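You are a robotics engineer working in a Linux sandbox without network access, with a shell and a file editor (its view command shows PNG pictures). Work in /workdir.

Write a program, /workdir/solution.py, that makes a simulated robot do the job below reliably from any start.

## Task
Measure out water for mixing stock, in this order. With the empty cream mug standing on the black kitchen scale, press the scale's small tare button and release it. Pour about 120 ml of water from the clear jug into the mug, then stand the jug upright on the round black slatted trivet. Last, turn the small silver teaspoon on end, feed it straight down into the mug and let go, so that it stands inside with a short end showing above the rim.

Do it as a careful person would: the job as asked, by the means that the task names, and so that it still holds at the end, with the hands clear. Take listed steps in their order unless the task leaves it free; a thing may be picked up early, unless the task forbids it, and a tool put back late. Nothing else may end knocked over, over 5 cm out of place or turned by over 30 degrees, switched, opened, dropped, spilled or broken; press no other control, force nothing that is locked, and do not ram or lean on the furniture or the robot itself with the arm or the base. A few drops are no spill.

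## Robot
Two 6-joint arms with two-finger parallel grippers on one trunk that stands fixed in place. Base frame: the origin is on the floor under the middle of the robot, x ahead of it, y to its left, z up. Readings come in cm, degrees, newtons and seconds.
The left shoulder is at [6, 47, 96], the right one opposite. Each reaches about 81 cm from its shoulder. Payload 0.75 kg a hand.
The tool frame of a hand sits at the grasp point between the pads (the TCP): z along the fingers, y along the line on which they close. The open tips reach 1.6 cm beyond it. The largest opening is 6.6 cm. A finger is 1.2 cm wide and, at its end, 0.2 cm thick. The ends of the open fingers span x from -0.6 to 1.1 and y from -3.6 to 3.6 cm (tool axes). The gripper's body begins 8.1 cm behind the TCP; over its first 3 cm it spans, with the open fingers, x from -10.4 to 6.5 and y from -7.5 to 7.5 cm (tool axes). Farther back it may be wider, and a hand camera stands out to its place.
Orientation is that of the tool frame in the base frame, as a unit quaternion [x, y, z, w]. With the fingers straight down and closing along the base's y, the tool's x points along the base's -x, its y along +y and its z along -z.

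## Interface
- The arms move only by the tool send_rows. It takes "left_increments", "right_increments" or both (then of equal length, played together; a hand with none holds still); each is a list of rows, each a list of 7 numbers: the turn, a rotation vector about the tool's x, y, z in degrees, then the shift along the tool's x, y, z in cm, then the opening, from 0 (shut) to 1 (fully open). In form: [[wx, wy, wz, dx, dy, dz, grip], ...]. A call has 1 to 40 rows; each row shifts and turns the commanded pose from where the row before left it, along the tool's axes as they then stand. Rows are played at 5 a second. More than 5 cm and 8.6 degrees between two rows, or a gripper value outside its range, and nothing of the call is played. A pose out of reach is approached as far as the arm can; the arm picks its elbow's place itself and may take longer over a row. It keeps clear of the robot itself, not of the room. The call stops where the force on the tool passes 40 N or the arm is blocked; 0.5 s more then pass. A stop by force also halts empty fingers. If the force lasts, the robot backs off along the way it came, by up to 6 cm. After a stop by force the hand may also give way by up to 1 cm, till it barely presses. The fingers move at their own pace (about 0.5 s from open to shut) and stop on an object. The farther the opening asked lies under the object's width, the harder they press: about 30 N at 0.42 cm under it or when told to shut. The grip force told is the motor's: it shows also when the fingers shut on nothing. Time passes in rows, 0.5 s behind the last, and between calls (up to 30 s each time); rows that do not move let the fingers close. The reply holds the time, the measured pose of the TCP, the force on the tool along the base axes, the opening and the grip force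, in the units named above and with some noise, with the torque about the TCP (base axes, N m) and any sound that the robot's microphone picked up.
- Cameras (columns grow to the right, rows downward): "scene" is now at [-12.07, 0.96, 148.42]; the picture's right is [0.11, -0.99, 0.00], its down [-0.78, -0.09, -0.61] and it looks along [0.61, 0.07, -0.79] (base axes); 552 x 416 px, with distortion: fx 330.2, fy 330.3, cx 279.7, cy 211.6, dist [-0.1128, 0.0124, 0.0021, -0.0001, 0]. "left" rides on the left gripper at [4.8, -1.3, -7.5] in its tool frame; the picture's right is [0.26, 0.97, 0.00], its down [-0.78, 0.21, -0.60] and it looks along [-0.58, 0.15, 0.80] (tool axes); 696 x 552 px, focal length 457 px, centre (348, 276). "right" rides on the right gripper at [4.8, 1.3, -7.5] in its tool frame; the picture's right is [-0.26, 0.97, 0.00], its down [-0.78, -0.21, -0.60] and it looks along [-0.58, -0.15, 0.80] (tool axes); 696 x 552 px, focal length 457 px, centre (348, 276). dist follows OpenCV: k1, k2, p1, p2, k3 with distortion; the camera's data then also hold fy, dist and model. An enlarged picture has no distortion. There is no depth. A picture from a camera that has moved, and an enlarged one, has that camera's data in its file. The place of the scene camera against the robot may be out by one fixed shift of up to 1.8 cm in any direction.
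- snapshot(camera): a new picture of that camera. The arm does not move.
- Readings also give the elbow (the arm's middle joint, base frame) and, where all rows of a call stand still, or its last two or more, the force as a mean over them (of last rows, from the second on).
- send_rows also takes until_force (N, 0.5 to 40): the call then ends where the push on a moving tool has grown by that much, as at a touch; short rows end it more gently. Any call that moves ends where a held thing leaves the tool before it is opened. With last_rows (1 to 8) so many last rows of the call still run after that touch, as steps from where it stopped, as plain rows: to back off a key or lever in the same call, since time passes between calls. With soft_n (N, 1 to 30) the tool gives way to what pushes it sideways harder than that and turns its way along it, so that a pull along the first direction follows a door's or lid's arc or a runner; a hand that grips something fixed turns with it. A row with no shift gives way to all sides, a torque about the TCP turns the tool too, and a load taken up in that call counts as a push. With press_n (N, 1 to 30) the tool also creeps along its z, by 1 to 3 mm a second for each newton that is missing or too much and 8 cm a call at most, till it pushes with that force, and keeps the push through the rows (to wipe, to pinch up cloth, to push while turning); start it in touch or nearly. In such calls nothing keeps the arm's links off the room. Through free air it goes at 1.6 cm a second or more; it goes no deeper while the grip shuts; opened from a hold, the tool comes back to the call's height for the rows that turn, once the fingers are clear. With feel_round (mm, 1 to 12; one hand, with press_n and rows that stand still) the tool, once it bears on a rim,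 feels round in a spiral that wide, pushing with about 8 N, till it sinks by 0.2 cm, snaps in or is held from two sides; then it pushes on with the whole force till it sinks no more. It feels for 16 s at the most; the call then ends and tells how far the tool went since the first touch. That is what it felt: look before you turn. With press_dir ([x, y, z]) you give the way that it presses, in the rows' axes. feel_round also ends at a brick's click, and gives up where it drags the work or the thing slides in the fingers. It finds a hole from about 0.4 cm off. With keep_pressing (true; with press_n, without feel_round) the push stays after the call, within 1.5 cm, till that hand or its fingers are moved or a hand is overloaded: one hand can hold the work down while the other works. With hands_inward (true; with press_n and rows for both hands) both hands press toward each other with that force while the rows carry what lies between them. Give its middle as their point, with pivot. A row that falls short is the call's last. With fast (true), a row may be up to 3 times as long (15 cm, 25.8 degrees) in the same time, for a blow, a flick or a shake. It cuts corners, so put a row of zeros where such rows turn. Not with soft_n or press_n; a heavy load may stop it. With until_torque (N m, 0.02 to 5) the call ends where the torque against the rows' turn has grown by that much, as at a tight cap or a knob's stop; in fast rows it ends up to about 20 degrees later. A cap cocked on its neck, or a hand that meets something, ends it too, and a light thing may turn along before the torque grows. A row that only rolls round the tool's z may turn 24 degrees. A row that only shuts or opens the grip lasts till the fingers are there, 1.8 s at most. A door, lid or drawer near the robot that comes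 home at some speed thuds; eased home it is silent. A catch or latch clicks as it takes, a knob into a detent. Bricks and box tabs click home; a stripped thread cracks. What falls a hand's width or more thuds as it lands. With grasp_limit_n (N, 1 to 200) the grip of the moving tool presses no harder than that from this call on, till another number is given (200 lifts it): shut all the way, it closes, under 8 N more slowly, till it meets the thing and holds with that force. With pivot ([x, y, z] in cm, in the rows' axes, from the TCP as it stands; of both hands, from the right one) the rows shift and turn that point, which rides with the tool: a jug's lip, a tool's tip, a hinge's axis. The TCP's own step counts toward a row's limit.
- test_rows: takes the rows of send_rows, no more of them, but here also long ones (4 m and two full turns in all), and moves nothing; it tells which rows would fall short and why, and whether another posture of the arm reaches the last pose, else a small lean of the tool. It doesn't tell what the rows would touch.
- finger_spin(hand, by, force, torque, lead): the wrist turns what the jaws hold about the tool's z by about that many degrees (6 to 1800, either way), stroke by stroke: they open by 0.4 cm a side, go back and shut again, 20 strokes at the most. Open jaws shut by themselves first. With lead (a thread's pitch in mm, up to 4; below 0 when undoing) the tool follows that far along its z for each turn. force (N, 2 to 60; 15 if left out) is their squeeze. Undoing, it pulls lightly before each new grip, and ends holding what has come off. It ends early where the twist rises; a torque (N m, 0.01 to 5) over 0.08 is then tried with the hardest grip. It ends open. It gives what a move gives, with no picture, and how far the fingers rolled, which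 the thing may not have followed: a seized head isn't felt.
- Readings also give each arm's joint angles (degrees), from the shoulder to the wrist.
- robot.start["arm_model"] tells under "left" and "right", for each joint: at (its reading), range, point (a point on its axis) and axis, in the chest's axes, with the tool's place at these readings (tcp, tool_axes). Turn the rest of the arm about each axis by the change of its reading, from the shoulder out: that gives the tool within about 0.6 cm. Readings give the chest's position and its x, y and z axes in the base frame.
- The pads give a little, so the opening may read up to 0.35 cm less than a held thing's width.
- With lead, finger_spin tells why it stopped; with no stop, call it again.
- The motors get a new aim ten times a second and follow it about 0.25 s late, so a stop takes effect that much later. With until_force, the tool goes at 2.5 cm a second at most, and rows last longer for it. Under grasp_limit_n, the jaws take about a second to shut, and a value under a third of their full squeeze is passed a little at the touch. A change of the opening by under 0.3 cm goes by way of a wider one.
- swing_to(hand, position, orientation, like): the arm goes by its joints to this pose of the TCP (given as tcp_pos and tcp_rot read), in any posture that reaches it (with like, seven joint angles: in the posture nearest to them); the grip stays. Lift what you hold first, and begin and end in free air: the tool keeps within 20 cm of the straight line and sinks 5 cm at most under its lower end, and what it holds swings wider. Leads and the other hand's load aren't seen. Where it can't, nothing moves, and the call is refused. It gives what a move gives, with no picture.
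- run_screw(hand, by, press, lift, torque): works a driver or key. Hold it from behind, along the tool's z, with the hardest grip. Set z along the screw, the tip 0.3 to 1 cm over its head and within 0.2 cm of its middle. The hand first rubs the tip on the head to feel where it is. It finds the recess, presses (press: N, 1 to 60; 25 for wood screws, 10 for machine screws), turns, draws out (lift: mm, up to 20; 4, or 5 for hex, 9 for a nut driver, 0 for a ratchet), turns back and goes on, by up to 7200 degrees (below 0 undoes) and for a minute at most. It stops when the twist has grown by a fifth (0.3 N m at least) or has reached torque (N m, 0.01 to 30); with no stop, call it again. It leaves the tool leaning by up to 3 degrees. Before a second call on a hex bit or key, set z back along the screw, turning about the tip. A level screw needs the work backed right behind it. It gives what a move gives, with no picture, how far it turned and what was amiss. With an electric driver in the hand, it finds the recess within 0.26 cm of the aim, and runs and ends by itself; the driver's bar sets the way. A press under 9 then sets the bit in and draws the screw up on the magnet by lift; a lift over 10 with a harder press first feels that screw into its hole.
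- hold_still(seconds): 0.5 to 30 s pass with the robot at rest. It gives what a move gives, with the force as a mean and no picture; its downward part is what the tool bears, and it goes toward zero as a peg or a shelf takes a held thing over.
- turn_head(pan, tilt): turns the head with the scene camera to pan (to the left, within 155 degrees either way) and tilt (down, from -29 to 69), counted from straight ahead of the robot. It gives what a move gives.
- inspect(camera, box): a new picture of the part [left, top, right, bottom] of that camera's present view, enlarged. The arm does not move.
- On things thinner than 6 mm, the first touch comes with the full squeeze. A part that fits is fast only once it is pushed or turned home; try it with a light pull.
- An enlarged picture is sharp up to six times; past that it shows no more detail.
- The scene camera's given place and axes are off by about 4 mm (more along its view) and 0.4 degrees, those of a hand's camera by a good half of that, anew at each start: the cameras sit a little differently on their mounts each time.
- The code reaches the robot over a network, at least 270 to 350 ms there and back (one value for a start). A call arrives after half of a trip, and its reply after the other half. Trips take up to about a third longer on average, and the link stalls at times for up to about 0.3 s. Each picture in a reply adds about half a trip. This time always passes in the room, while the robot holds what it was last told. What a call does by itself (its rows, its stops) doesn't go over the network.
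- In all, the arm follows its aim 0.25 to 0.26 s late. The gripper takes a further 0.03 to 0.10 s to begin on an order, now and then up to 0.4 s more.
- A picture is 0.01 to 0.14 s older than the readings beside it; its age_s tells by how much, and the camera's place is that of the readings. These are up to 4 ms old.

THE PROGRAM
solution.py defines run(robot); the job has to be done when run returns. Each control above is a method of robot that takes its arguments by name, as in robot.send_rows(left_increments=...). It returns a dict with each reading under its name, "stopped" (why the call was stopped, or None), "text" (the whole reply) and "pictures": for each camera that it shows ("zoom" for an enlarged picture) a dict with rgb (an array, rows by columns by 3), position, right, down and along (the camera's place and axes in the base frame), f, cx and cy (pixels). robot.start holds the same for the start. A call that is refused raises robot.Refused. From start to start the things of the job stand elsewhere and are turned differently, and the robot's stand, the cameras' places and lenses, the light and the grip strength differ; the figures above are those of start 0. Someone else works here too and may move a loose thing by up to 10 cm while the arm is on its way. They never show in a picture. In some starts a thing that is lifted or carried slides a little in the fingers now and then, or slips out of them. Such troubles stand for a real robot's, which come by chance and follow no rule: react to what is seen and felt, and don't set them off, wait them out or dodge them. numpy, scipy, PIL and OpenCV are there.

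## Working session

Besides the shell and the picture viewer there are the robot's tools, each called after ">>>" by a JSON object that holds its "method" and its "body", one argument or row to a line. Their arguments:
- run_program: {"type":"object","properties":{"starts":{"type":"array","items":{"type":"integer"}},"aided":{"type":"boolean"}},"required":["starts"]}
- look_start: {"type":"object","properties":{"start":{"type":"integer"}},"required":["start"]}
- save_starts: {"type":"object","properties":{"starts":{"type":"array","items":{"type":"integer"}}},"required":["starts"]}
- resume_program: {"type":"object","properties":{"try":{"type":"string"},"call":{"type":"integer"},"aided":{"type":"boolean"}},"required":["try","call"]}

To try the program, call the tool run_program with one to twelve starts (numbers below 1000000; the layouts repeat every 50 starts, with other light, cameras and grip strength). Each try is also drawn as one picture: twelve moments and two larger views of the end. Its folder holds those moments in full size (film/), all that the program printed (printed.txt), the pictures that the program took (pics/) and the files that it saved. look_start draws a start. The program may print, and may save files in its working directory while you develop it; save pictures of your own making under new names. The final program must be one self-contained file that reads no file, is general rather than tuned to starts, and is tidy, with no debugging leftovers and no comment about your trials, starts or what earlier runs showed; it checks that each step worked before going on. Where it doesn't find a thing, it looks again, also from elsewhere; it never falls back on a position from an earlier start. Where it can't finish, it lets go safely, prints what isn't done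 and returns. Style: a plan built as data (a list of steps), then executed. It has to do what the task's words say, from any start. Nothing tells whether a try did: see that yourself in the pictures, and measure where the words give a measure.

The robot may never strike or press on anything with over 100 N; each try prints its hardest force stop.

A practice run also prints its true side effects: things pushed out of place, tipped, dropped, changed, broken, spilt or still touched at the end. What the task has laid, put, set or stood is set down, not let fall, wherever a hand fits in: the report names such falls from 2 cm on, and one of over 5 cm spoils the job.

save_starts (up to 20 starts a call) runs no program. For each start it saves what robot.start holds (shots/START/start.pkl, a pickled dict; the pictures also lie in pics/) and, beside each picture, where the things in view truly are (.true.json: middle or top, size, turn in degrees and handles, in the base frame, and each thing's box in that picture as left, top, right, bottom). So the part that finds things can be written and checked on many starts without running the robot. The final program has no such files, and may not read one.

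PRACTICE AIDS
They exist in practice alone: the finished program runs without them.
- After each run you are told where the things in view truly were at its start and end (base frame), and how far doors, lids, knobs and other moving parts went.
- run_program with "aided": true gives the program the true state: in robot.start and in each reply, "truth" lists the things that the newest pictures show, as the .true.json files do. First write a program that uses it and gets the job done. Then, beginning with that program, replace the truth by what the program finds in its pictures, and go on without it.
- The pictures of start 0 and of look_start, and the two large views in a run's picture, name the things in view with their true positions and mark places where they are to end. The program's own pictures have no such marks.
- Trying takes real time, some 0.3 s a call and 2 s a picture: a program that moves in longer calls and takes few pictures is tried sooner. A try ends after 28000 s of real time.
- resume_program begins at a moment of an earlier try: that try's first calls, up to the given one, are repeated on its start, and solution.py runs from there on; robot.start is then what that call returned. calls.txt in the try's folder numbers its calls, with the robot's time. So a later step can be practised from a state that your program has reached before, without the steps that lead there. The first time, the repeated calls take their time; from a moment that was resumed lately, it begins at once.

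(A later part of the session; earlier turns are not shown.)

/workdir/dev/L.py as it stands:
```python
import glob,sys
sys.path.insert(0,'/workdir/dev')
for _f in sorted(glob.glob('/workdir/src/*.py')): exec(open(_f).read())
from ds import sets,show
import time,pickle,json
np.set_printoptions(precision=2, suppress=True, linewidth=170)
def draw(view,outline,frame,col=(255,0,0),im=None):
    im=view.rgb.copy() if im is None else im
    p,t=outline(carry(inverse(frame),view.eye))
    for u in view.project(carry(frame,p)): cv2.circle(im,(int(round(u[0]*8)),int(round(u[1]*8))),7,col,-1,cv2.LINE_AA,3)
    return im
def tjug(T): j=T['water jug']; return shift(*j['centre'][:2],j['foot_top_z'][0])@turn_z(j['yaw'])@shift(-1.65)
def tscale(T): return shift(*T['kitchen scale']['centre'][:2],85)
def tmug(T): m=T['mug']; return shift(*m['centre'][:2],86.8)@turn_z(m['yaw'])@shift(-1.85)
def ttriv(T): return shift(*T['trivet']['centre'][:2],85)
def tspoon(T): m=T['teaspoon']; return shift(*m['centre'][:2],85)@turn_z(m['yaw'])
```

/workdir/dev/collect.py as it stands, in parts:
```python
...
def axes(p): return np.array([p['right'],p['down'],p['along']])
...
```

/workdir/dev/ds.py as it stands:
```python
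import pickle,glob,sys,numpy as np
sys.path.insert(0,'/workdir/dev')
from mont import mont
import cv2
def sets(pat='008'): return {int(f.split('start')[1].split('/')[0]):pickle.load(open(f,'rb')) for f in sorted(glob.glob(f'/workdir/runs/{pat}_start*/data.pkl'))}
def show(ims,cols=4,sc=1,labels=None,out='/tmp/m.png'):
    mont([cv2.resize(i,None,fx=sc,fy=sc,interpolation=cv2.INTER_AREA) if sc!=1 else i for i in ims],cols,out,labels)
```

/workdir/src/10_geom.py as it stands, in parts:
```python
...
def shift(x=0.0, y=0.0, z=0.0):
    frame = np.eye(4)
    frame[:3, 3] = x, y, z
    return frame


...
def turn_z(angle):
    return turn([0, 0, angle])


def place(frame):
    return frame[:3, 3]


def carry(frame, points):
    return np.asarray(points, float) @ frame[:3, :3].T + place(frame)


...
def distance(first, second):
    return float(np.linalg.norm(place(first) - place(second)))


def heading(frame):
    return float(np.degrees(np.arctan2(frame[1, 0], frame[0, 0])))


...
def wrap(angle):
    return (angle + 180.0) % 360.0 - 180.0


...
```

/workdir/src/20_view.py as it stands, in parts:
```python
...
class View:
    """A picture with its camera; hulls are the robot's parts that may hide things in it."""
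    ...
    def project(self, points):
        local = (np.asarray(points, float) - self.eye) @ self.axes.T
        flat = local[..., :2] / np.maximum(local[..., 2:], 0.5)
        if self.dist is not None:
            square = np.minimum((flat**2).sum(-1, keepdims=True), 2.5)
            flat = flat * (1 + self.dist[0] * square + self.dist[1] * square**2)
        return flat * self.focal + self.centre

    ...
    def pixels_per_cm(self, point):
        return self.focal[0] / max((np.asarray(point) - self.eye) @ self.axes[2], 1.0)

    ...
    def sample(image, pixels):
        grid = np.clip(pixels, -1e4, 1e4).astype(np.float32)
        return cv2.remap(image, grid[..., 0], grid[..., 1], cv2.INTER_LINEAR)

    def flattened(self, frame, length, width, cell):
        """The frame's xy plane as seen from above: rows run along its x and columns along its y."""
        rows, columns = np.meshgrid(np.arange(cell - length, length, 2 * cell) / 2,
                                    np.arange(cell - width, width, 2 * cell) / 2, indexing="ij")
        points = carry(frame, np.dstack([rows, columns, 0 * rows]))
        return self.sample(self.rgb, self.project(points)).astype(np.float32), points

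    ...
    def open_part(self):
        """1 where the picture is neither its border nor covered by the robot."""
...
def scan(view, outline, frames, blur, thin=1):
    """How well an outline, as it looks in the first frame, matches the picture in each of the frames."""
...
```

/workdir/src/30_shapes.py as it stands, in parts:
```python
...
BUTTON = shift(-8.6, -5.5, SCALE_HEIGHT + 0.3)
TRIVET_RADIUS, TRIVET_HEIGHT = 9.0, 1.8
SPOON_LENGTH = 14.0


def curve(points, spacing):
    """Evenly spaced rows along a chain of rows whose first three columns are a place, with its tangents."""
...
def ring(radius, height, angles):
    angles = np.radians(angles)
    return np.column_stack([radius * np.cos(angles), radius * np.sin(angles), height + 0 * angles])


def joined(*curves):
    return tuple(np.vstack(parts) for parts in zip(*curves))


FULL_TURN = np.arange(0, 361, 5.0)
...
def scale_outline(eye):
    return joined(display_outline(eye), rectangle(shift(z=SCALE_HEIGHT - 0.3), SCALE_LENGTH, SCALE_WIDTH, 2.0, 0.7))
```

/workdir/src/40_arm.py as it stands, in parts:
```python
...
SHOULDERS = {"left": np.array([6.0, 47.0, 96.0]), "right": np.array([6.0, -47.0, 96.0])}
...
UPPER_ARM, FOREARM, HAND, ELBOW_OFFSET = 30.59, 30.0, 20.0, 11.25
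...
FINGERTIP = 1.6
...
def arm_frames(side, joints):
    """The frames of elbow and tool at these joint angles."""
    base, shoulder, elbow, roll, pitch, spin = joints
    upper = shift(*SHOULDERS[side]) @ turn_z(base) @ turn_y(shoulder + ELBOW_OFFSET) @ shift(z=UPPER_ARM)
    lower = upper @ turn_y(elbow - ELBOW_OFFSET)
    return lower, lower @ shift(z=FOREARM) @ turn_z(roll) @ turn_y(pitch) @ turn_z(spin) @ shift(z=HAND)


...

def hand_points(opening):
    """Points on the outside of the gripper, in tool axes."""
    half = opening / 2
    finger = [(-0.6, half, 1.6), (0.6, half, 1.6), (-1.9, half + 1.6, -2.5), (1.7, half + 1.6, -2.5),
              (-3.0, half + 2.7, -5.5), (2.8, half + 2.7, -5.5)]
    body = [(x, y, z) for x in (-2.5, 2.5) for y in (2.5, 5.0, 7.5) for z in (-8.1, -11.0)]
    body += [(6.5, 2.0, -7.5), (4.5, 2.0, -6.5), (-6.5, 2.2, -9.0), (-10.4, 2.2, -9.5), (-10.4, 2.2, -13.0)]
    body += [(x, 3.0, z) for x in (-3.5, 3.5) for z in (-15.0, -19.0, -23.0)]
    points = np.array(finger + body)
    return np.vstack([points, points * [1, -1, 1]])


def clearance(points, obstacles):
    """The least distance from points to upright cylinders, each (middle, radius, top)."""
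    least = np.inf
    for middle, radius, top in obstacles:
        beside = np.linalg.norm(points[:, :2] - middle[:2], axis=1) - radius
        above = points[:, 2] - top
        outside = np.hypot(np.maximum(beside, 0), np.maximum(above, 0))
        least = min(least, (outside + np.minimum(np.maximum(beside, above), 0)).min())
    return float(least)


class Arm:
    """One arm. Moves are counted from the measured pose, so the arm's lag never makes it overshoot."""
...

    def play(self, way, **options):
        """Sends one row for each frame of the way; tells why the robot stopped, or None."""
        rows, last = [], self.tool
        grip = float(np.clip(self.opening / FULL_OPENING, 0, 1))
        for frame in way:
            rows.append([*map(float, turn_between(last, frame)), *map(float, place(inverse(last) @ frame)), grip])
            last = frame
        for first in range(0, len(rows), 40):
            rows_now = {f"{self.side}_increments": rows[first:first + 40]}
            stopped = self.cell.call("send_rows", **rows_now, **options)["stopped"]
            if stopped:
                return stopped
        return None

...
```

View /workdir/start0/pics/000_scene.png

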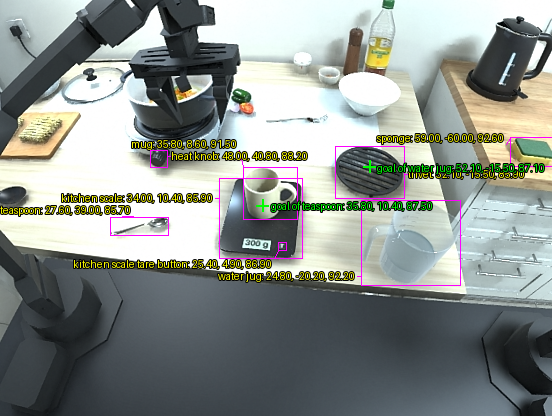

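```bash
cd /workdir && cat > /tmp/a.py <<'E'
exec(open('/workdir/dev/L.py').read())
D=sets()
d=D[1]
show([d[k]['pic']['rgb'] for k in ['scene','tileL','tileR','jug','scale','trivet','spoon','scene2']],4,0.8,['scene','tileL','tileR','jug','scale','trivet','spoon','scene2'])
print(d['scene']['T'].keys())
for k,v in d['scene']['T'].items(): print(k,v)
print({k:v for k,v in d['scene']['pic'].items() if k!='rgb'})
print({k:v for k,v in d['jug']['pic'].items() if k!='rgb'})
E
python3 /tmp/a.py; cat dev/t3.py; nproc
```

```text
dict_keys(['kitchen scale tare button', 'water jug', 'mug', 'trivet', 'teaspoon', 'kitchen scale', 'heat knob', 'cooking pot', 'sponge'])
kitchen scale tare button {'name': 'kitchen scale tare button', 'centre': [25.4, 0.9, 86.9], 'handles': [[25.4, 0.9, 87.1]], 'moves': 'slides', 'axis': [0.0, 0.0, -1.0], 'now': -0.0, 'shut_open': [0.0, 0.2]}
water jug {'name': 'water jug', 'centre': [25.9, -18.6, 92.2], 'size': [17.3, 12.0, 14.5], 'yaw': -77.0, 'tilt': 0, 'foot_top_z': [85.0, 99.5], 'handles': [[27.7, -26.5, 93.0]]}
mug {'name': 'mug', 'centre': [35.8, 4.6, 91.5], 'size': [11.6, 7.8, 9.5], 'yaw': -90.0, 'tilt': 0, 'foot_top_z': [86.8, 96.3], 'handles': [[35.8, -0.8, 92.3]]}
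trivet {'name': 'trivet', 'centre': [54.0, -18.9, 85.9], 'size': [18.0, 18.0, 1.8], 'yaw': 10.0, 'tilt': 0, 'foot_top_z': [85.0, 86.8]}
teaspoon {'name': 'teaspoon', 'centre': [23.3, 24.4, 85.7], 'size': [14.0, 2.9, 1.4], 'yaw': -61.0, 'tilt': 0, 'foot_top_z': [85.0, 86.4], 'handles': [[22.4, 26.1, 85.7]]}
kitchen scale {'name': 'kitchen scale', 'centre': [34.0, 6.4, 85.9], 'size': [17.0, 22.0, 1.8], 'yaw': -90.0, 'tilt': 0, 'foot_top_z': [85.0, 86.8]}
heat knob {'name': 'heat knob', 'centre': [48.0, 40.8, 88.2], 'handles': [[47.5, 40.8, 88.2]], 'moves': 'turns', 'axis': [-1.0, 0.0, 0.0], 'pivot': [49.3, 40.8, 88.2], 'now': -0.0, 'shut_open': [0.0, -250.0]}
cooking pot {'name': 'cooking pot', 'centre': [65.0, 40.0, 97.3], 'size': [32.3, 24.4, 9.8], 'yaw': -105.0, 'tilt': 0, 'foot_top_z': [92.4, 102.2], 'handles': [[69.0, 55.0, 100.8], [61.0, 25.0, 100.8]]}
sponge {'name': 'sponge', 'centre': [59.0, -60.0, 92.6], 'corners': [[62.0, -64.5, 91.3], [62.0, -55.5, 91.3], [56.0, -55.5, 91.3], [56.0, -64.5, 93.9]], 'top_z': 94.2}
{'position': array([-12.  ,  -0.01, 148.44]), 'right': array([-0., -1.,  0.]), 'down': array([-0.79,  0.  , -0.62]), 'along': array([ 0.62, -0.  , -0.79]), 'f': 324.7, 'cx': 279.7, 'cy': 211.6, 'fy': 324.8, 'dist': array([-0.11,  0.01,  0.  , -0.  ,  0.  ]), 'model': 'radial', 'age_s': 0.107}
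{'position': array([-12.  ,  -0.01, 148.44]), 'right': array([-0., -1.,  0.]), 'down': array([-0.79,  0.  , -0.62]), 'along': array([ 0.62, -0.  , -0.79]), 'f': 1001.2, 'cx': -6.2, 'cy': 136.9, 'age_s': 0.098}
def grasp(phi,deep=2,h=9):
    z=np.array([0,np.cos(np.radians(phi)),-np.sin(np.radians(phi))]); x=-np.array([0,-z[2],z[1]])
    return np.array([9.6,0,h])+deep*z, np.array([x,np.cross(z,x),z]).T
LIP=np.array([-7.15,0,14.5])
def jug_pose(j):
    c=np.array(j['centre']); hnd=np.array(j['handles'][0]); v=hnd-c
    J=rz(j['yaw'])@ry(-j['tilt']*np.sign(v[2]-0.8))
    return c-J@[1.65,0,7.25],J
def run(robot):
    d=Dev(robot); H='right'
    c,J=jug_frame(d.T['water jug']); mug=np.array(d.T['mug']['centre'])+[0,1.8,4.8]
    disp=np.array(d.T['kitchen scale']['centre'])+[-8.6,0,1]
    d.go('left',([30,40,117],down(0)))
    g,G=grasp(20); R=J@G; p=c+J@g; pre=p-9*R[:,2]
    q=ik(H,pre+[0,0,10],R)[0]; print(q)
    r=d.note(robot.swing_to(hand=H,position=(pre+[0,0,10]).tolist(),orientation=Rot.from_matrix(R).as_quat().tolist(),like=np.insert(q,2,0).tolist())); print(r['text'])
    d.go(H,(pre,R),g=1); d.go(H,(pre,R)); d.snap(H); d.snap('scene'); d.zoom(c+J@[4,-3,9],13)
    d.go(H,(p-5*R[:,2],R),g=0.6); d.go(H,(p-5*R[:,2],R)); d.snap(H);d.zoom(c+J@[4,-3,9],13)
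    d.go(H,(p,R),step=1); d.go(H,(p,R)); d.snap(H); d.jug('in'); d.zoom(c+J@[4,-3,9],13)
    d.grip(H,0); d.jug('gripped'); d.snap(H); d.zoom(c+J@[4,-3,9],13)
    d.go(H,(p+[0,0,3],R),step=0.5); d.jug('lift3')
    d.go(H,(p+[0,0,7],R),step=0.5); d.jug('lift7'); d.zoom(c+J@[4,-3,16],13)
    d.note(robot.hold_still(seconds=4)); j=d.jug('wait')
    if j['tilt']>15:
        d.go(H,(p,R),step=0.5); return
    def inhand():
        c,J=jug_pose(d.jug()); p,R=d.pose(H); g,G=J.T@(p-c),J.T@R; print('  inhand',g,np.degrees(Rot.from_matrix(G@grasp(20)[1].T).as_rotvec())); return g,G
    g,G=inhand()
    def at(lip,t,yaw=-80):
        J=rz(yaw)@ry(-t); c=lip-J@LIP; return c+J@g,J@G
    u=rz(-80)[:,0]
    d.go(H,at(mug+3*u+[0,0,9],0),step=1.5); g,G=inhand()
    d.go(H,at(mug+2*u+[0,0,7],20),at(mug+1.5*u+[0,0,4],42),step=1,turn=2); g,G=inhand(); d.zoom(mug+6*u+[0,0,4],14)
    for t in np.arange(48,72,1.5):
        d.go(H,at(mug+1.3*u+[0,0,2.7],t),step=1,turn=1.5)
        d.zoom(disp,4); j=d.jug(str(t)); d.zoom(mug+6*u+[0,0,4],14); d.zoom(disp,4)
        if j['tilt']>=66: break
    d.go(H,at(mug+1.5*u+[0,0,4],42),at(mug+2*u+[0,0,7],20),at(mug+3*u+[0,0,9],0),step=1,turn=3); g,G=inhand(); d.zoom(disp,4)
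    tr=np.array(d.T['trivet']['centre'])+[0,0,0.9]; J=rz(-80)
    d.go(H,(tr+[0,0,6]+J@g,J@G),step=1.5); g,G=inhand()
    d.go(H,(tr+[0,0,1]+J@g,J@G),step=1); g,G=inhand()
    d.go(H,(tr+[0,0,-0.5]+J@g,J@G),step=.5); d.jug()
    d.grip(H,0.6); d.jug(); p,R=d.pose(H); d.go(H,(p-9*R[:,2],R),step=1); d.jug()
2
```

View /tmp/m.png

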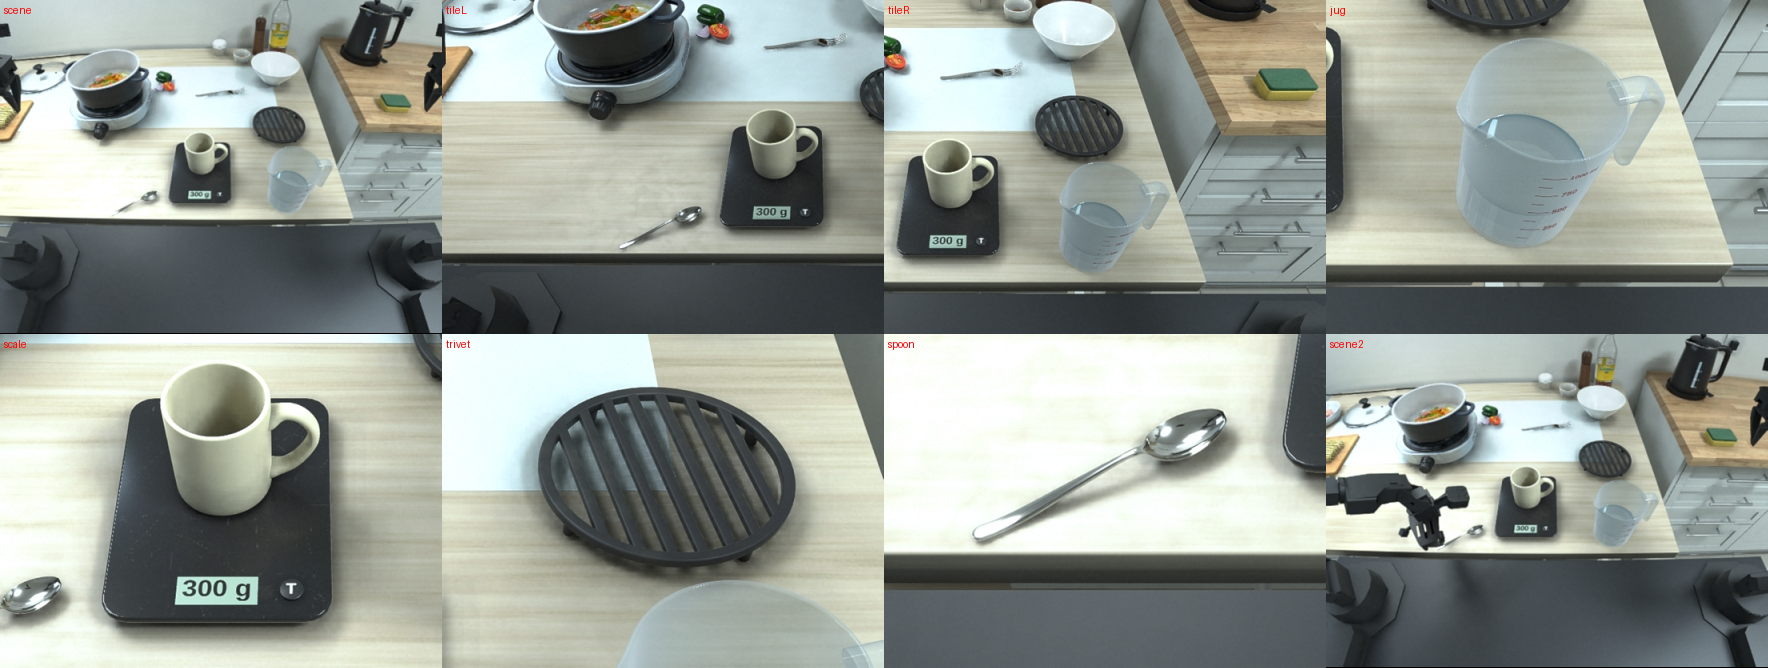

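```bash
cd /workdir && cat > /tmp/a.py <<'E'
exec(open('/workdir/dev/L.py').read())
D=sets()
ims=[];labs=[]
for s,d in D.items():
    v=View(d['spoon']['pic']); F=shift(z=0.8)@tspoon(d['spoon']['T'])
    im,_=v.flattened(F@turn_z(-90),9,20,0.04); ims.append(im.astype(np.uint8)); labs.append(f"{s} yaw {d['spoon']['T']['teaspoon']['yaw']}")
show(ims,3,1,labs)
show([d[k]['pic']['rgb'] for s,d in list(D.items())[:6] for k in('spoon10','spoon4')],4,0.65,out='/tmp/m2.png')
E
python3 /tmp/a.py
```

```text
(no output)
```

View /tmp/m.png

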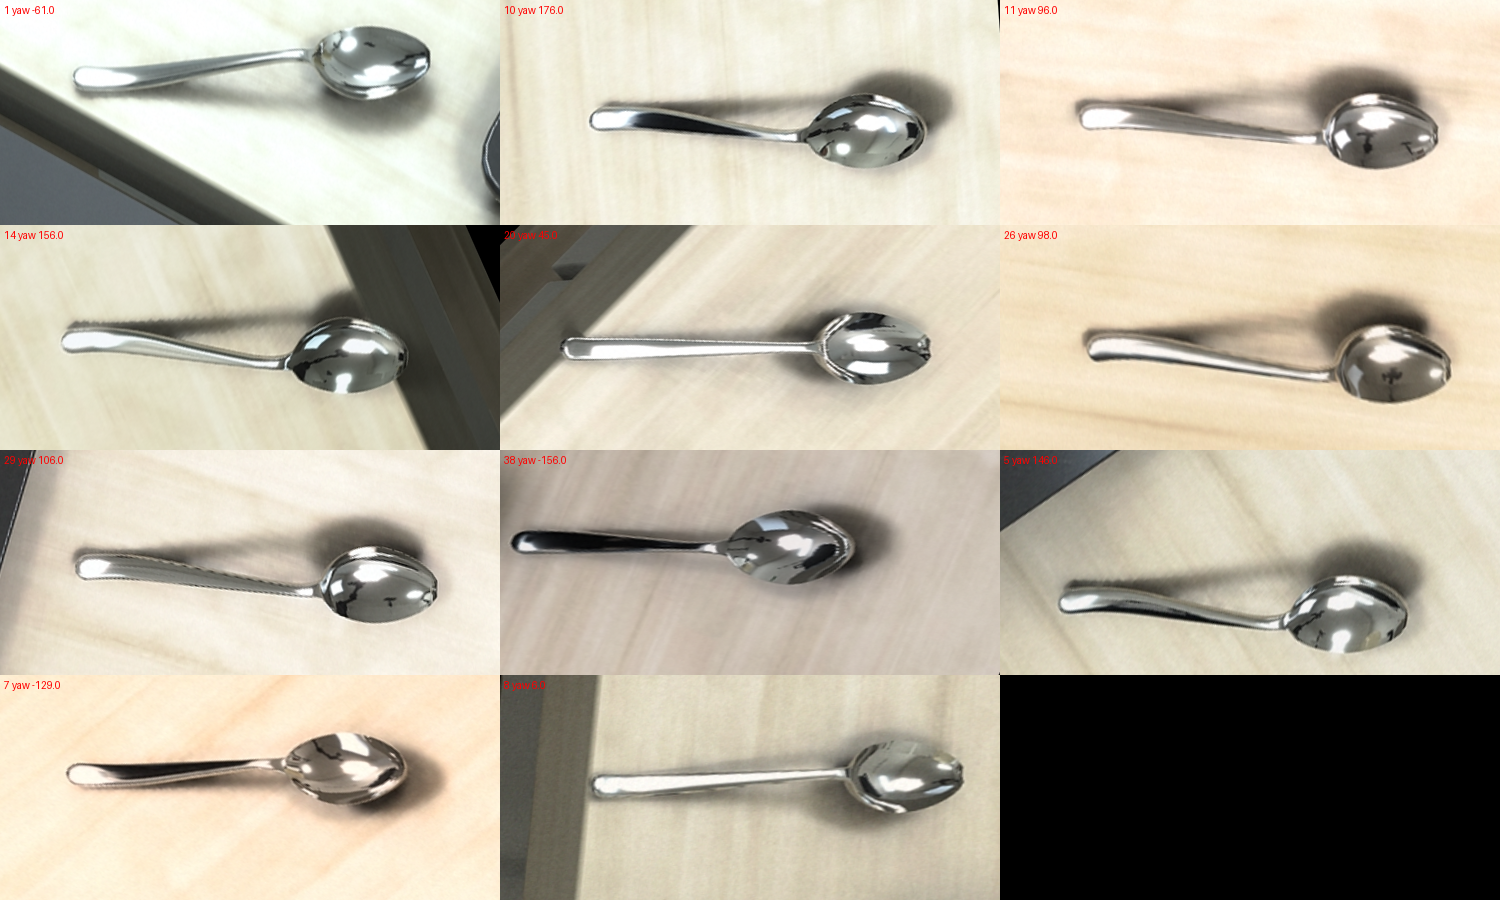

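View /tmp/m2.png

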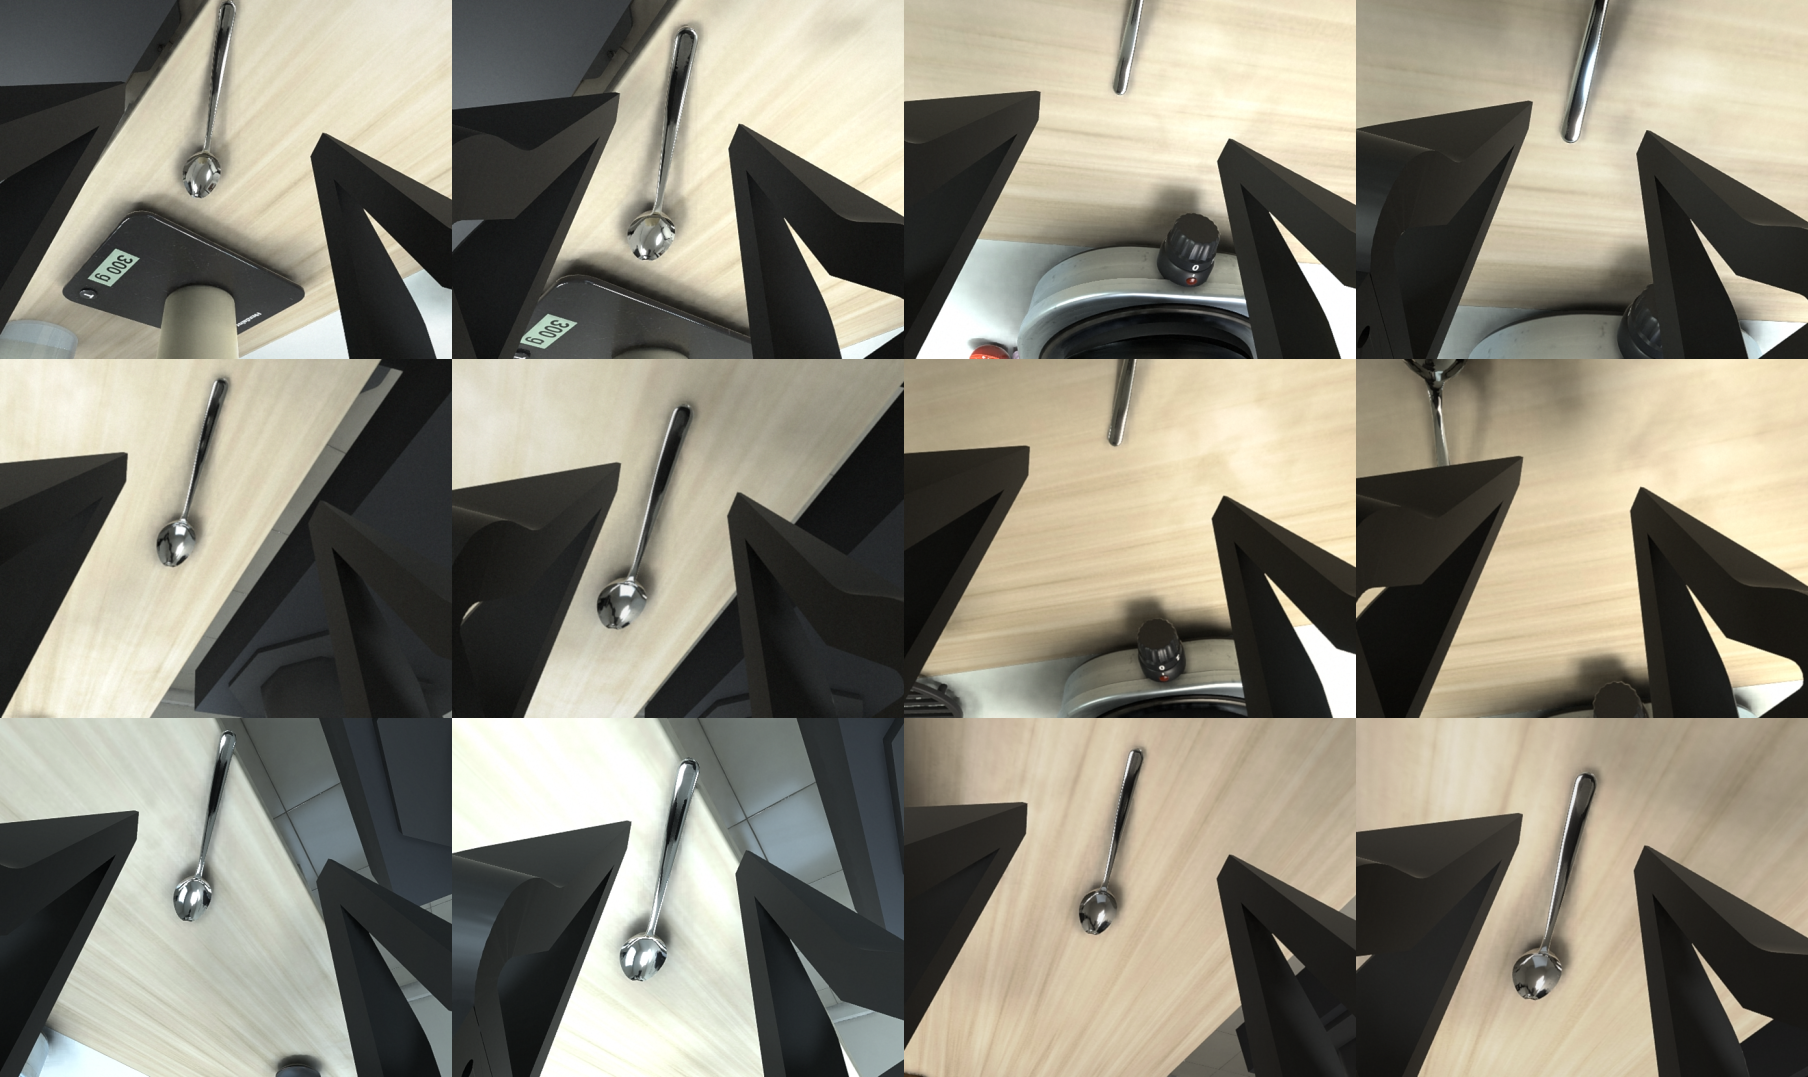

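```bash
cd /workdir && cat > /tmp/a.py <<'E'
exec(open('/workdir/dev/L.py').read())
D=sets()
ims=[];labs=[]
for s,d in D.items():
    for k in ('side11','side7'):
        if k in d: ims.append(d[k]['pic']['rgb']); labs.append(f'{s} {k}')
ims=ims[:4];labs=labs[:4]
for s in (1,5,7,8): ims.append(D[s]['pinch6']['pic']['rgb']); labs.append(f'{s} pinch6')
for s in (1,5):
    for k in('button7','button2'): ims.append(D[s][k]['pic']['rgb']); labs.append(f'{s} {k}')
show(ims,4,0.65,labs)
E
python3 /tmp/a.py
```

```text
(no output)
```

View /tmp/m.png

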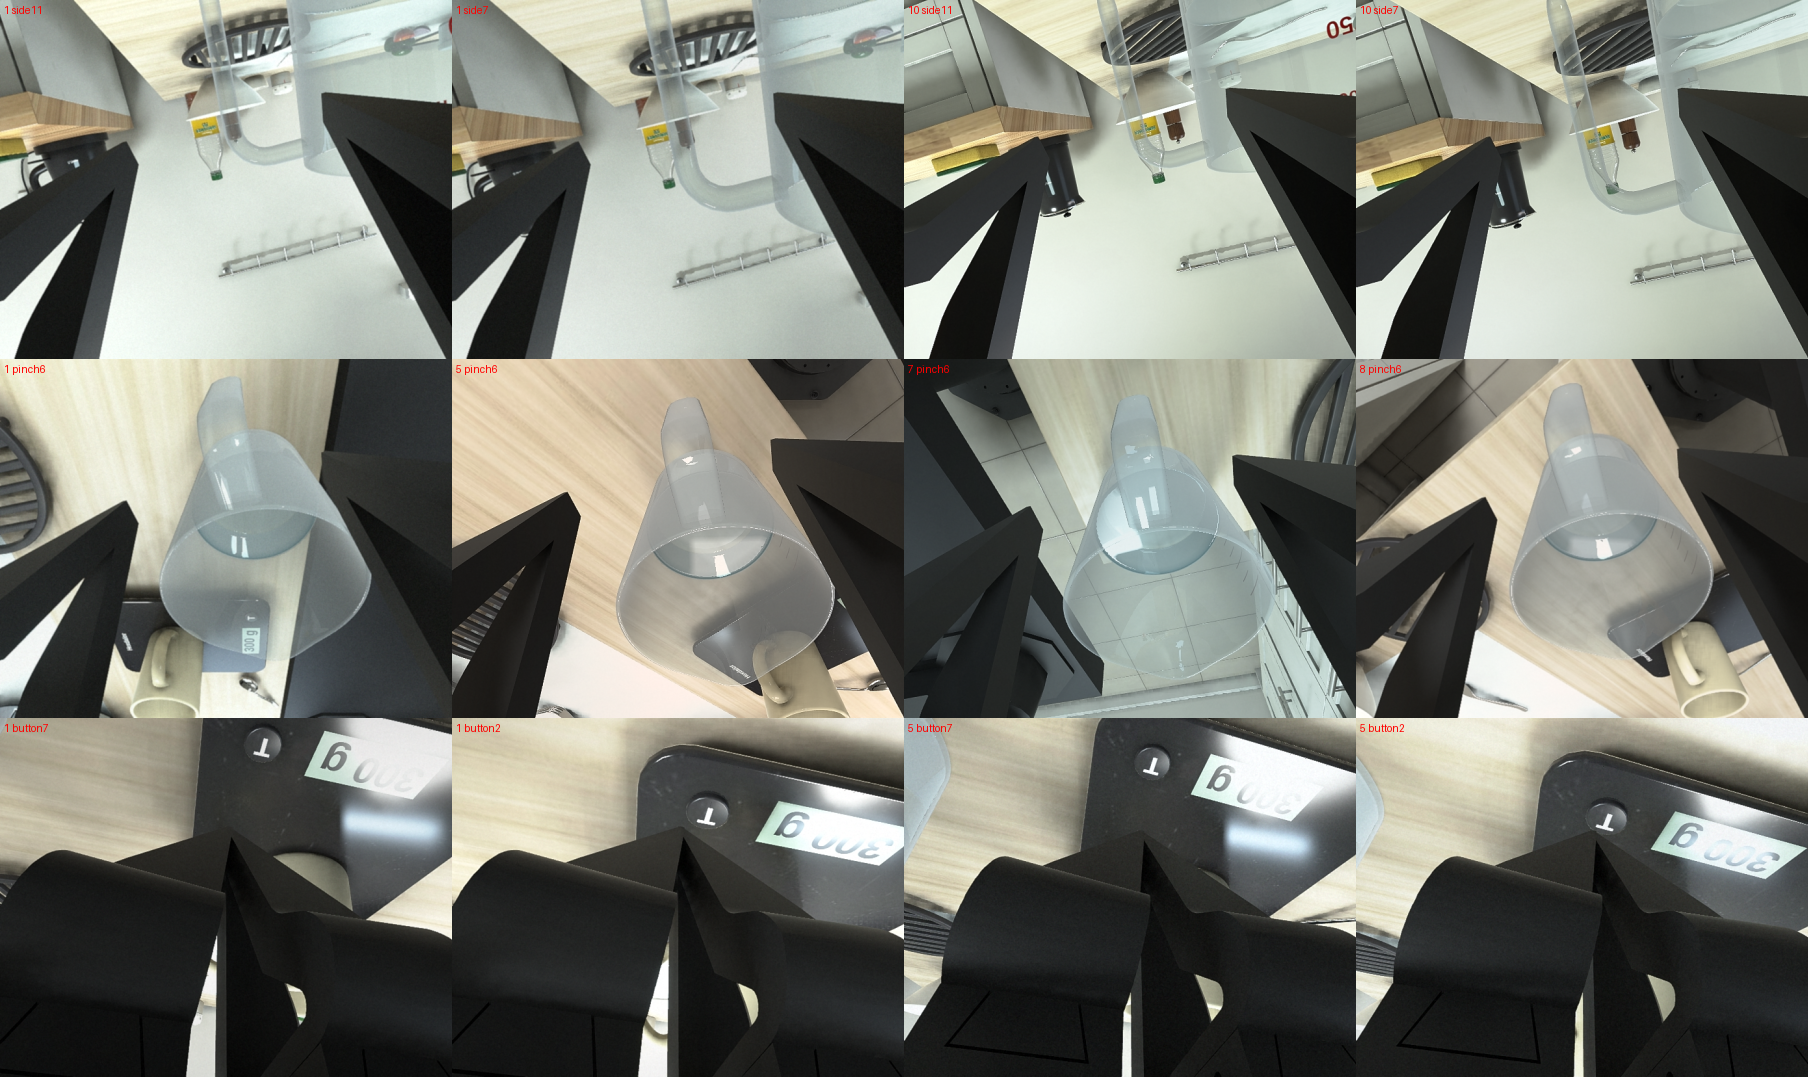

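```bash
cd /workdir && python3 - <<'E'
s=open('src/30_shapes.py').read()
s=s.replace("SPOON_LENGTH = 14.0\n","""SPOON_TIP = np.array([7.0, 0, 1.1])
SPOON_SHAPE = np.array([[-7.0, 0.1, 0.2], [-6.8, 0.38, 0.2], [-6.2, 0.46, 0.2], [-5.0, 0.44, 0.27], [-3.0, 0.36, 0.55],
                        [-1.0, 0.28, 0.9], [1.0, 0.21, 1.2], [2.35, 0.2, 1.3], [2.6, 0.55, 1.25], [3.0, 1.0, 1.2],
                        [3.6, 1.33, 1.18], [4.4, 1.45, 1.15], [5.3, 1.33, 1.12], [6.2, 0.98, 1.1], [6.8, 0.5, 1.1],
                        [7.0, 0.1, 1.1]])
""")
s+='''

def button_outline(eye):
    letter = [[(0.36, -0.36, 0), (0.36, 0.36, 0)], [(0.2, 0.09, 0), (-0.4, 0.09, 0)], [(0.2, -0.09, 0), (-0.4, -0.09, 0)]]
    return joined(curve(carry(BUTTON, ring(BUTTON_RADIUS, 0, FULL_TURN)), 0.15),
                  *[curve(carry(BUTTON, stroke), 0.08) for stroke in letter])


def panel_outline(eye):
    return joined(scale_outline(eye), button_outline(eye))


def spoon_outline(eye):
    return joined(curve(SPOON_SHAPE, 0.3), curve(SPOON_SHAPE * [1, -1, 1], 0.3))
'''
s=s.replace("TRIVET_RADIUS, TRIVET_HEIGHT = 9.0, 1.8","BUTTON_RADIUS = 0.85\nTRIVET_RADIUS, TRIVET_HEIGHT = 9.0, 1.8")
open('src/30_shapes.py','w').write(s)
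s=open('src/40_arm.py').read()
a=s.index('def hand_points'); b=s.index('def clearance')
s=s[:a]+'''def box(xs, ys, zs):
    return np.array([(x, y, z) for x in xs for y in ys for z in zs], float)


def finger_hulls(opening):
    """The corners of both fingers, in tool axes."""
    finger = np.vstack([box((-0.6, 0.6), (0, 0.2), (FINGERTIP,)), box((-3.0, 2.6), (0.3, 2.9), (-5.2,))])
    return [(finger + [0, opening / 2, 0]) * [1, side, 1] for side in (1, -1)]


def hand_hulls(opening):
    """The corners of the fingers, their rail, the two cameras and the wrist, in tool axes."""
    return finger_hulls(opening) + [box((-3.0, 3.0), (-7.5, 7.5), (-8.1, -11.0)),
                                    box((-3.0, 2.6), (-2.9 - opening / 2, 2.9 + opening / 2), (-5.2, -8.1)),
                                    box((3.0, 6.5), (-2.0, 2.0), (-7.0, -10.5)),
                                    box((-10.4, -3.0), (-2.2, 2.2), (-9.0, -13.0)),
                                    box((-3.5, 3.5), (-3.0, 3.0), (-11.0, -23.0))]


def hand_points(opening):
    """Corners of the gripper and points halfway between them, in tool axes."""
    return np.vstack([np.unique(((hull[:, None] + hull) / 2).reshape(-1, 3), axis=0) for hull in hand_hulls(opening)])


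'''+s[b:]
s=s.replace('''    def play(self, way''','''    def hulls(self):
        elbow, tool = arm_frames(self.side, self.joints)[0], self.tool
        limb = box((-3.5, 3.5), (-3.5, 3.5), (-3.5, 3.5))
        ends = [SHOULDERS[self.side], place(elbow), carry(tool, [0, 0, -HAND])]
        links = [np.vstack([limb + first, limb + second]) for first, second in zip(ends, ends[1:])]
        return [carry(tool, hull) for hull in hand_hulls(self.width)] + links

    def play(self, way''')
open('src/40_arm.py','w').write(s)
E
cat >> dev/L.py <<'E'
class FakeCell:
    def __init__(s,readings): s.readings=readings
def mkview(e,cam='scene'):
    c=FakeCell(e['readings']); A={k:Arm(c,k) for k in('left','right')}
    if cam=='scene': return View(e['pic'],A['left'].hulls()+A['right'].hulls())
    a=A[cam]; return View(e['pic'],[carry(a.tool,h) for h in finger_hulls(a.width)])
def masked(v): return (v.rgb*(0.6+0.4*v.open_part[...,None])+np.array([100,0,0])*(1-v.open_part[...,None])*0.9).clip(0,255).astype(np.uint8)
E
cat > /tmp/a.py <<'E'
exec(open('/workdir/dev/L.py').read())
D=sets()
ims=[]
for s,k,c in [(1,'side7','right'),(1,'pinch6','right'),(1,'button2','left'),(1,'spoon4','left'),(1,'scene2','scene'),(5,'scene2','scene')]:
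    v=mkview(D[s][k],c); im=masked(v); ims.append(cv2.resize(im,(696,552)))
show(ims,3,0.85)
E
python3 /tmp/a.py
```

```text
(no output)
```

View /tmp/m.png

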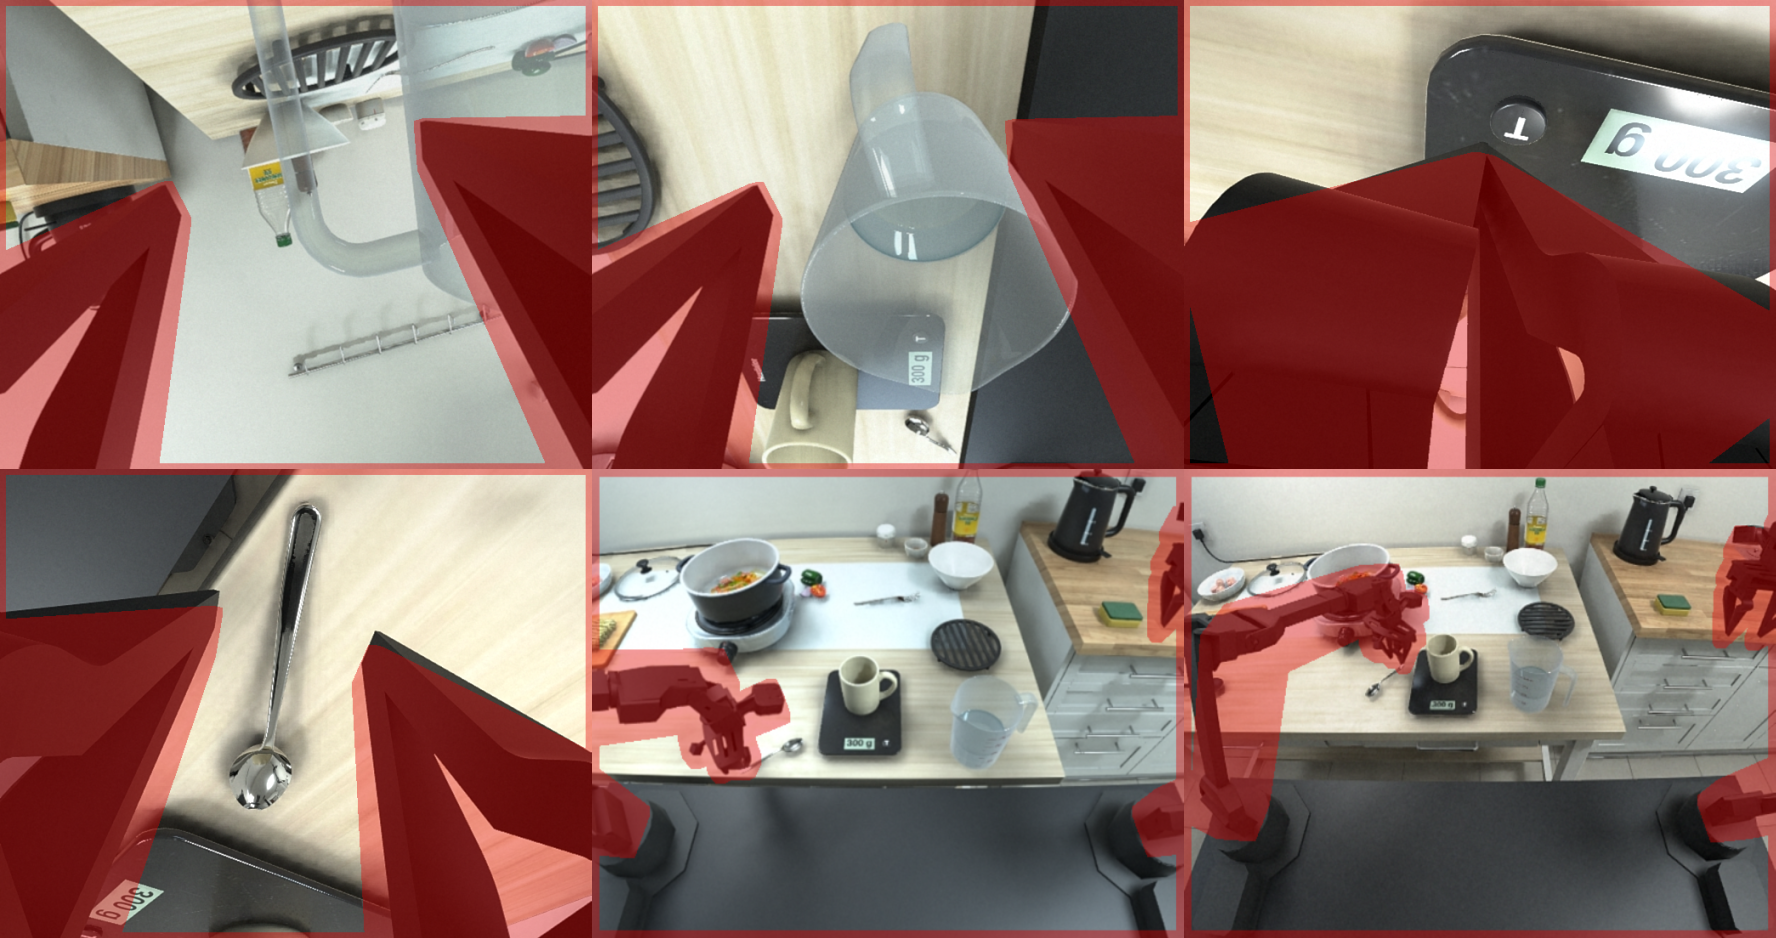

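```bash
cd /workdir && sed -i 's/finger = np.vstack(\[box((-0.6, 0.6), (0, 0.2)/finger = np.vstack([box((-0.6, 0.8), (0, 0.2)/' src/40_arm.py && cat > /tmp/a.py <<'E'
exec(open('/workdir/dev/L.py').read())
D=sets()
def spread_over(view, step, yaws):
    spots=np.array([(x,y,TABLE) for x in np.arange(16,72,step) for y in np.arange(-46,54,step)])
    px=view.project(spots); spots=spots[((px>0)&(px<view.size)).all(1)]
    spots=spots[np.argsort(np.linalg.norm(spots-spots.mean(0),axis=1))]
    if yaws is None:
        ang=np.degrees(np.arctan2(*(spots-view.eye)[:,1::-1].T))
    else:
        ang=np.tile(yaws,len(spots)); spots=np.repeat(spots,len(yaws),0)
    F=np.tile(np.eye(4),(len(spots),1,1)); F[:,:3,:3]=Rotation.from_rotvec(np.outer(ang,[0,0,1]),degrees=True).as_matrix(); F[:,:3,3]=spots
    return F
def cands(view,outline,step,yaws,n=4,thin=2):
    F=spread_over(view,step,yaws); blur=max(1.5,round(0.45*step*view.pixels_per_cm([40,0,85]),1))
    sc=scan(view,outline,F,blur,thin); out=[]
    for _ in range(n):
        i=np.argmax(sc); out.append((sc[i],F[i])); sc=np.where(np.linalg.norm(F[:,:3,3]-F[i,:3,3],axis=1)<5,-1,sc)
    return out
for nm,ol,step,yaws,tf,tile in [('scale',scale_outline,1.0,[0,-8,8],tscale,'tileL'),('jug',jug_body_outline,1.0,None,tjug,'tileR'),('trivet',trivet_outline,1.0,None,ttriv,'tileR'),('spoon',spoon_outline,0.8,np.arange(0,360,10),tspoon,'tileL')]:
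  for key in ('scene',tile):
    t0=time.time(); res=[]
    for s,d in D.items():
        v=mkview(d[key]); v.eye=v.eye-[0,0,1.3]; T=tf(d[key]['T'])
        c=cands(v,ol,step,yaws)
        good=[i for i,(q,F) in enumerate(c) if distance(F,T)<3]
        bad=[q for q,F in c if distance(F,T)>=3]
        res.append(f"{good[0]}:{c[good[0]][0]:.2f}/{bad[0]:.2f}" if good else f'X{s}')
    print(nm,key,' '.join(res),f'{(time.time()-t0)/len(D):.1f}s')
E
python3 /tmp/a.py
```

```text
scale scene 0:0.57/0.43 0:0.58/0.46 1:0.50/0.50 0:0.60/0.47 2:0.40/0.41 0:0.46/0.41 0:0.57/0.55 0:0.49/0.45 0:0.47/0.41 0:0.51/0.43 0:0.60/0.34 0.3s
scale tileL 0:0.63/0.58 0:0.64/0.52 0:0.65/0.52 0:0.67/0.55 X20 X26 X29 0:0.67/0.60 0:0.59/0.53 0:0.68/0.60 0:0.70/0.61 0.2s
jug scene 0:0.50/0.27 0:0.47/0.25 0:0.48/0.20 0:0.54/0.28 0:0.53/0.32 0:0.56/0.23 0:0.56/0.23 0:0.52/0.27 0:0.52/0.27 0:0.45/0.23 0:0.56/0.22 0.1s
jug tileR 0:0.56/0.31 0:0.45/0.29 0:0.57/0.41 0:0.56/0.30 0:0.55/0.38 0:0.68/0.31 0:0.60/0.33 0:0.64/0.30 0:0.66/0.33 0:0.57/0.33 0:0.69/0.31 0.1s
trivet scene 0:0.75/0.36 0:0.78/0.29 0:0.66/0.28 0:0.79/0.29 0:0.65/0.32 0:0.68/0.26 0:0.73/0.35 0:0.68/0.22 0:0.76/0.25 0:0.50/0.21 0:0.63/0.25 0.1s
trivet tileR 0:0.80/0.32 0:0.78/0.35 0:0.71/0.32 0:0.85/0.37 0:0.75/0.44 0:0.95/0.33 0:0.84/0.35 0:0.80/0.31 0:0.88/0.33 0:0.61/0.31 0:0.75/0.31 0.1s
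spoon scene X1 X10 X11 X14 X20 X26 X29 X38 X5 X7 X8 3.6s
spoon tileL X1 X10 X11 X14 X20 X26 X29 X38 X5 X7 X8 2.2s
```

```bash
cd /workdir && cat > /tmp/a.py <<'E'
exec(open('/workdir/dev/L.py').read())
D=sets()
def spoon_scores(view, cell=0.25):
    picture, points = view.flattened(shift(38, 24, TABLE + 0.8), 56, 72, cell)
    picture = picture.astype(np.uint8)
    ground = cv2.medianBlur(picture, 29).astype(np.float32)
    odd = np.minimum(np.linalg.norm(picture - ground, axis=2) / (np.linalg.norm(ground, axis=2) + 60), 0.3) / 0.3
    odd = (odd*view.sample(view.open_part, view.project(points))).astype(np.float32)
    rows, columns = np.mgrid[-9:9.01:cell, -9:9.01:cell]
    yaws = np.arange(0, 360, 7.5); scores=[]
    for yaw in np.radians(yaws):
        along, aside = rows * np.cos(yaw) + columns * np.sin(yaw), np.abs(columns * np.cos(yaw) - rows * np.sin(yaw))
        gap = aside - np.interp(along, SPOON_SHAPE[:, 0], SPOON_SHAPE[:, 1]) + np.maximum(np.abs(along) - 7, 0)
        parts = []
        for part in (along < -2.5, (along >= -2.5) & (along < 2), along >= 2):
            inside, around = part & (gap < 0.15), part & (gap > 0.9) & (gap < 2.0)
            parts.append(cv2.filter2D(odd, -1, (inside / inside.sum() - around / around.sum()).astype(np.float32)))
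        scores.append(np.sqrt(np.maximum(parts,0)).prod(0)**(2/3))
    scores=np.array(scores)
    return scores.max(0),yaws[scores.argmax(0)],points,odd
ims=[]
for key in ('scene','tileL'):
    t0=time.time(); res=[]
    for s,d in D.items():
        v=mkview(d[key]); v.eye=v.eye-[0,0,1.3]; T=tspoon(d[key]['T'])
        sc,yw,P,odd=spoon_scores(v); c=[]
        if key=='tileL': ims.append(np.dstack([odd[::-1,::-1]*255]*3).astype(np.uint8))
        for _ in range(4):
            i=np.unravel_index(sc.argmax(),sc.shape); F=shift(*P[i][:2],85)@turn_z(yw[i]); c.append((sc[i],F)); sc=np.where(np.linalg.norm(P-P[i],axis=2)<5,-1,sc)
        good=[i for i,(q,F) in enumerate(c) if distance(F,T)<3]
        bad=[q for q,F in c if distance(F,T)>=3]
        res.append(f"{good[0]}:{c[good[0]][0]:.2f}/{bad[0]:.2f}({wrap(heading(c[good[0]][1])-heading(T)):.0f})" if good else f'X{s}')
    print(key,' '.join(res),f'{(time.time()-t0)/len(D):.1f}s')
show(ims,4,1.5)
E
python3 /tmp/a.py
```

```text
scene X1 0:0.61/0.43(-4) 1:0.55/0.61(2) X14 X20 X26 X29 0:0.70/0.64(-2) 2:0.51/0.63(-4) 0:0.64/0.52(2) X8 0.7s
tileL X1 0:0.72/0.50(-4) 0:0.67/0.56(2) 2:0.52/0.55(-6) 2:0.48/0.60(0) 1:0.59/0.63(-0) 2:0.67/0.72(-1) 0:0.76/0.64(-2) 1:0.52/0.59(-4) 0:0.78/0.62(2) 1:0.54/0.63(2) 0.6s
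```

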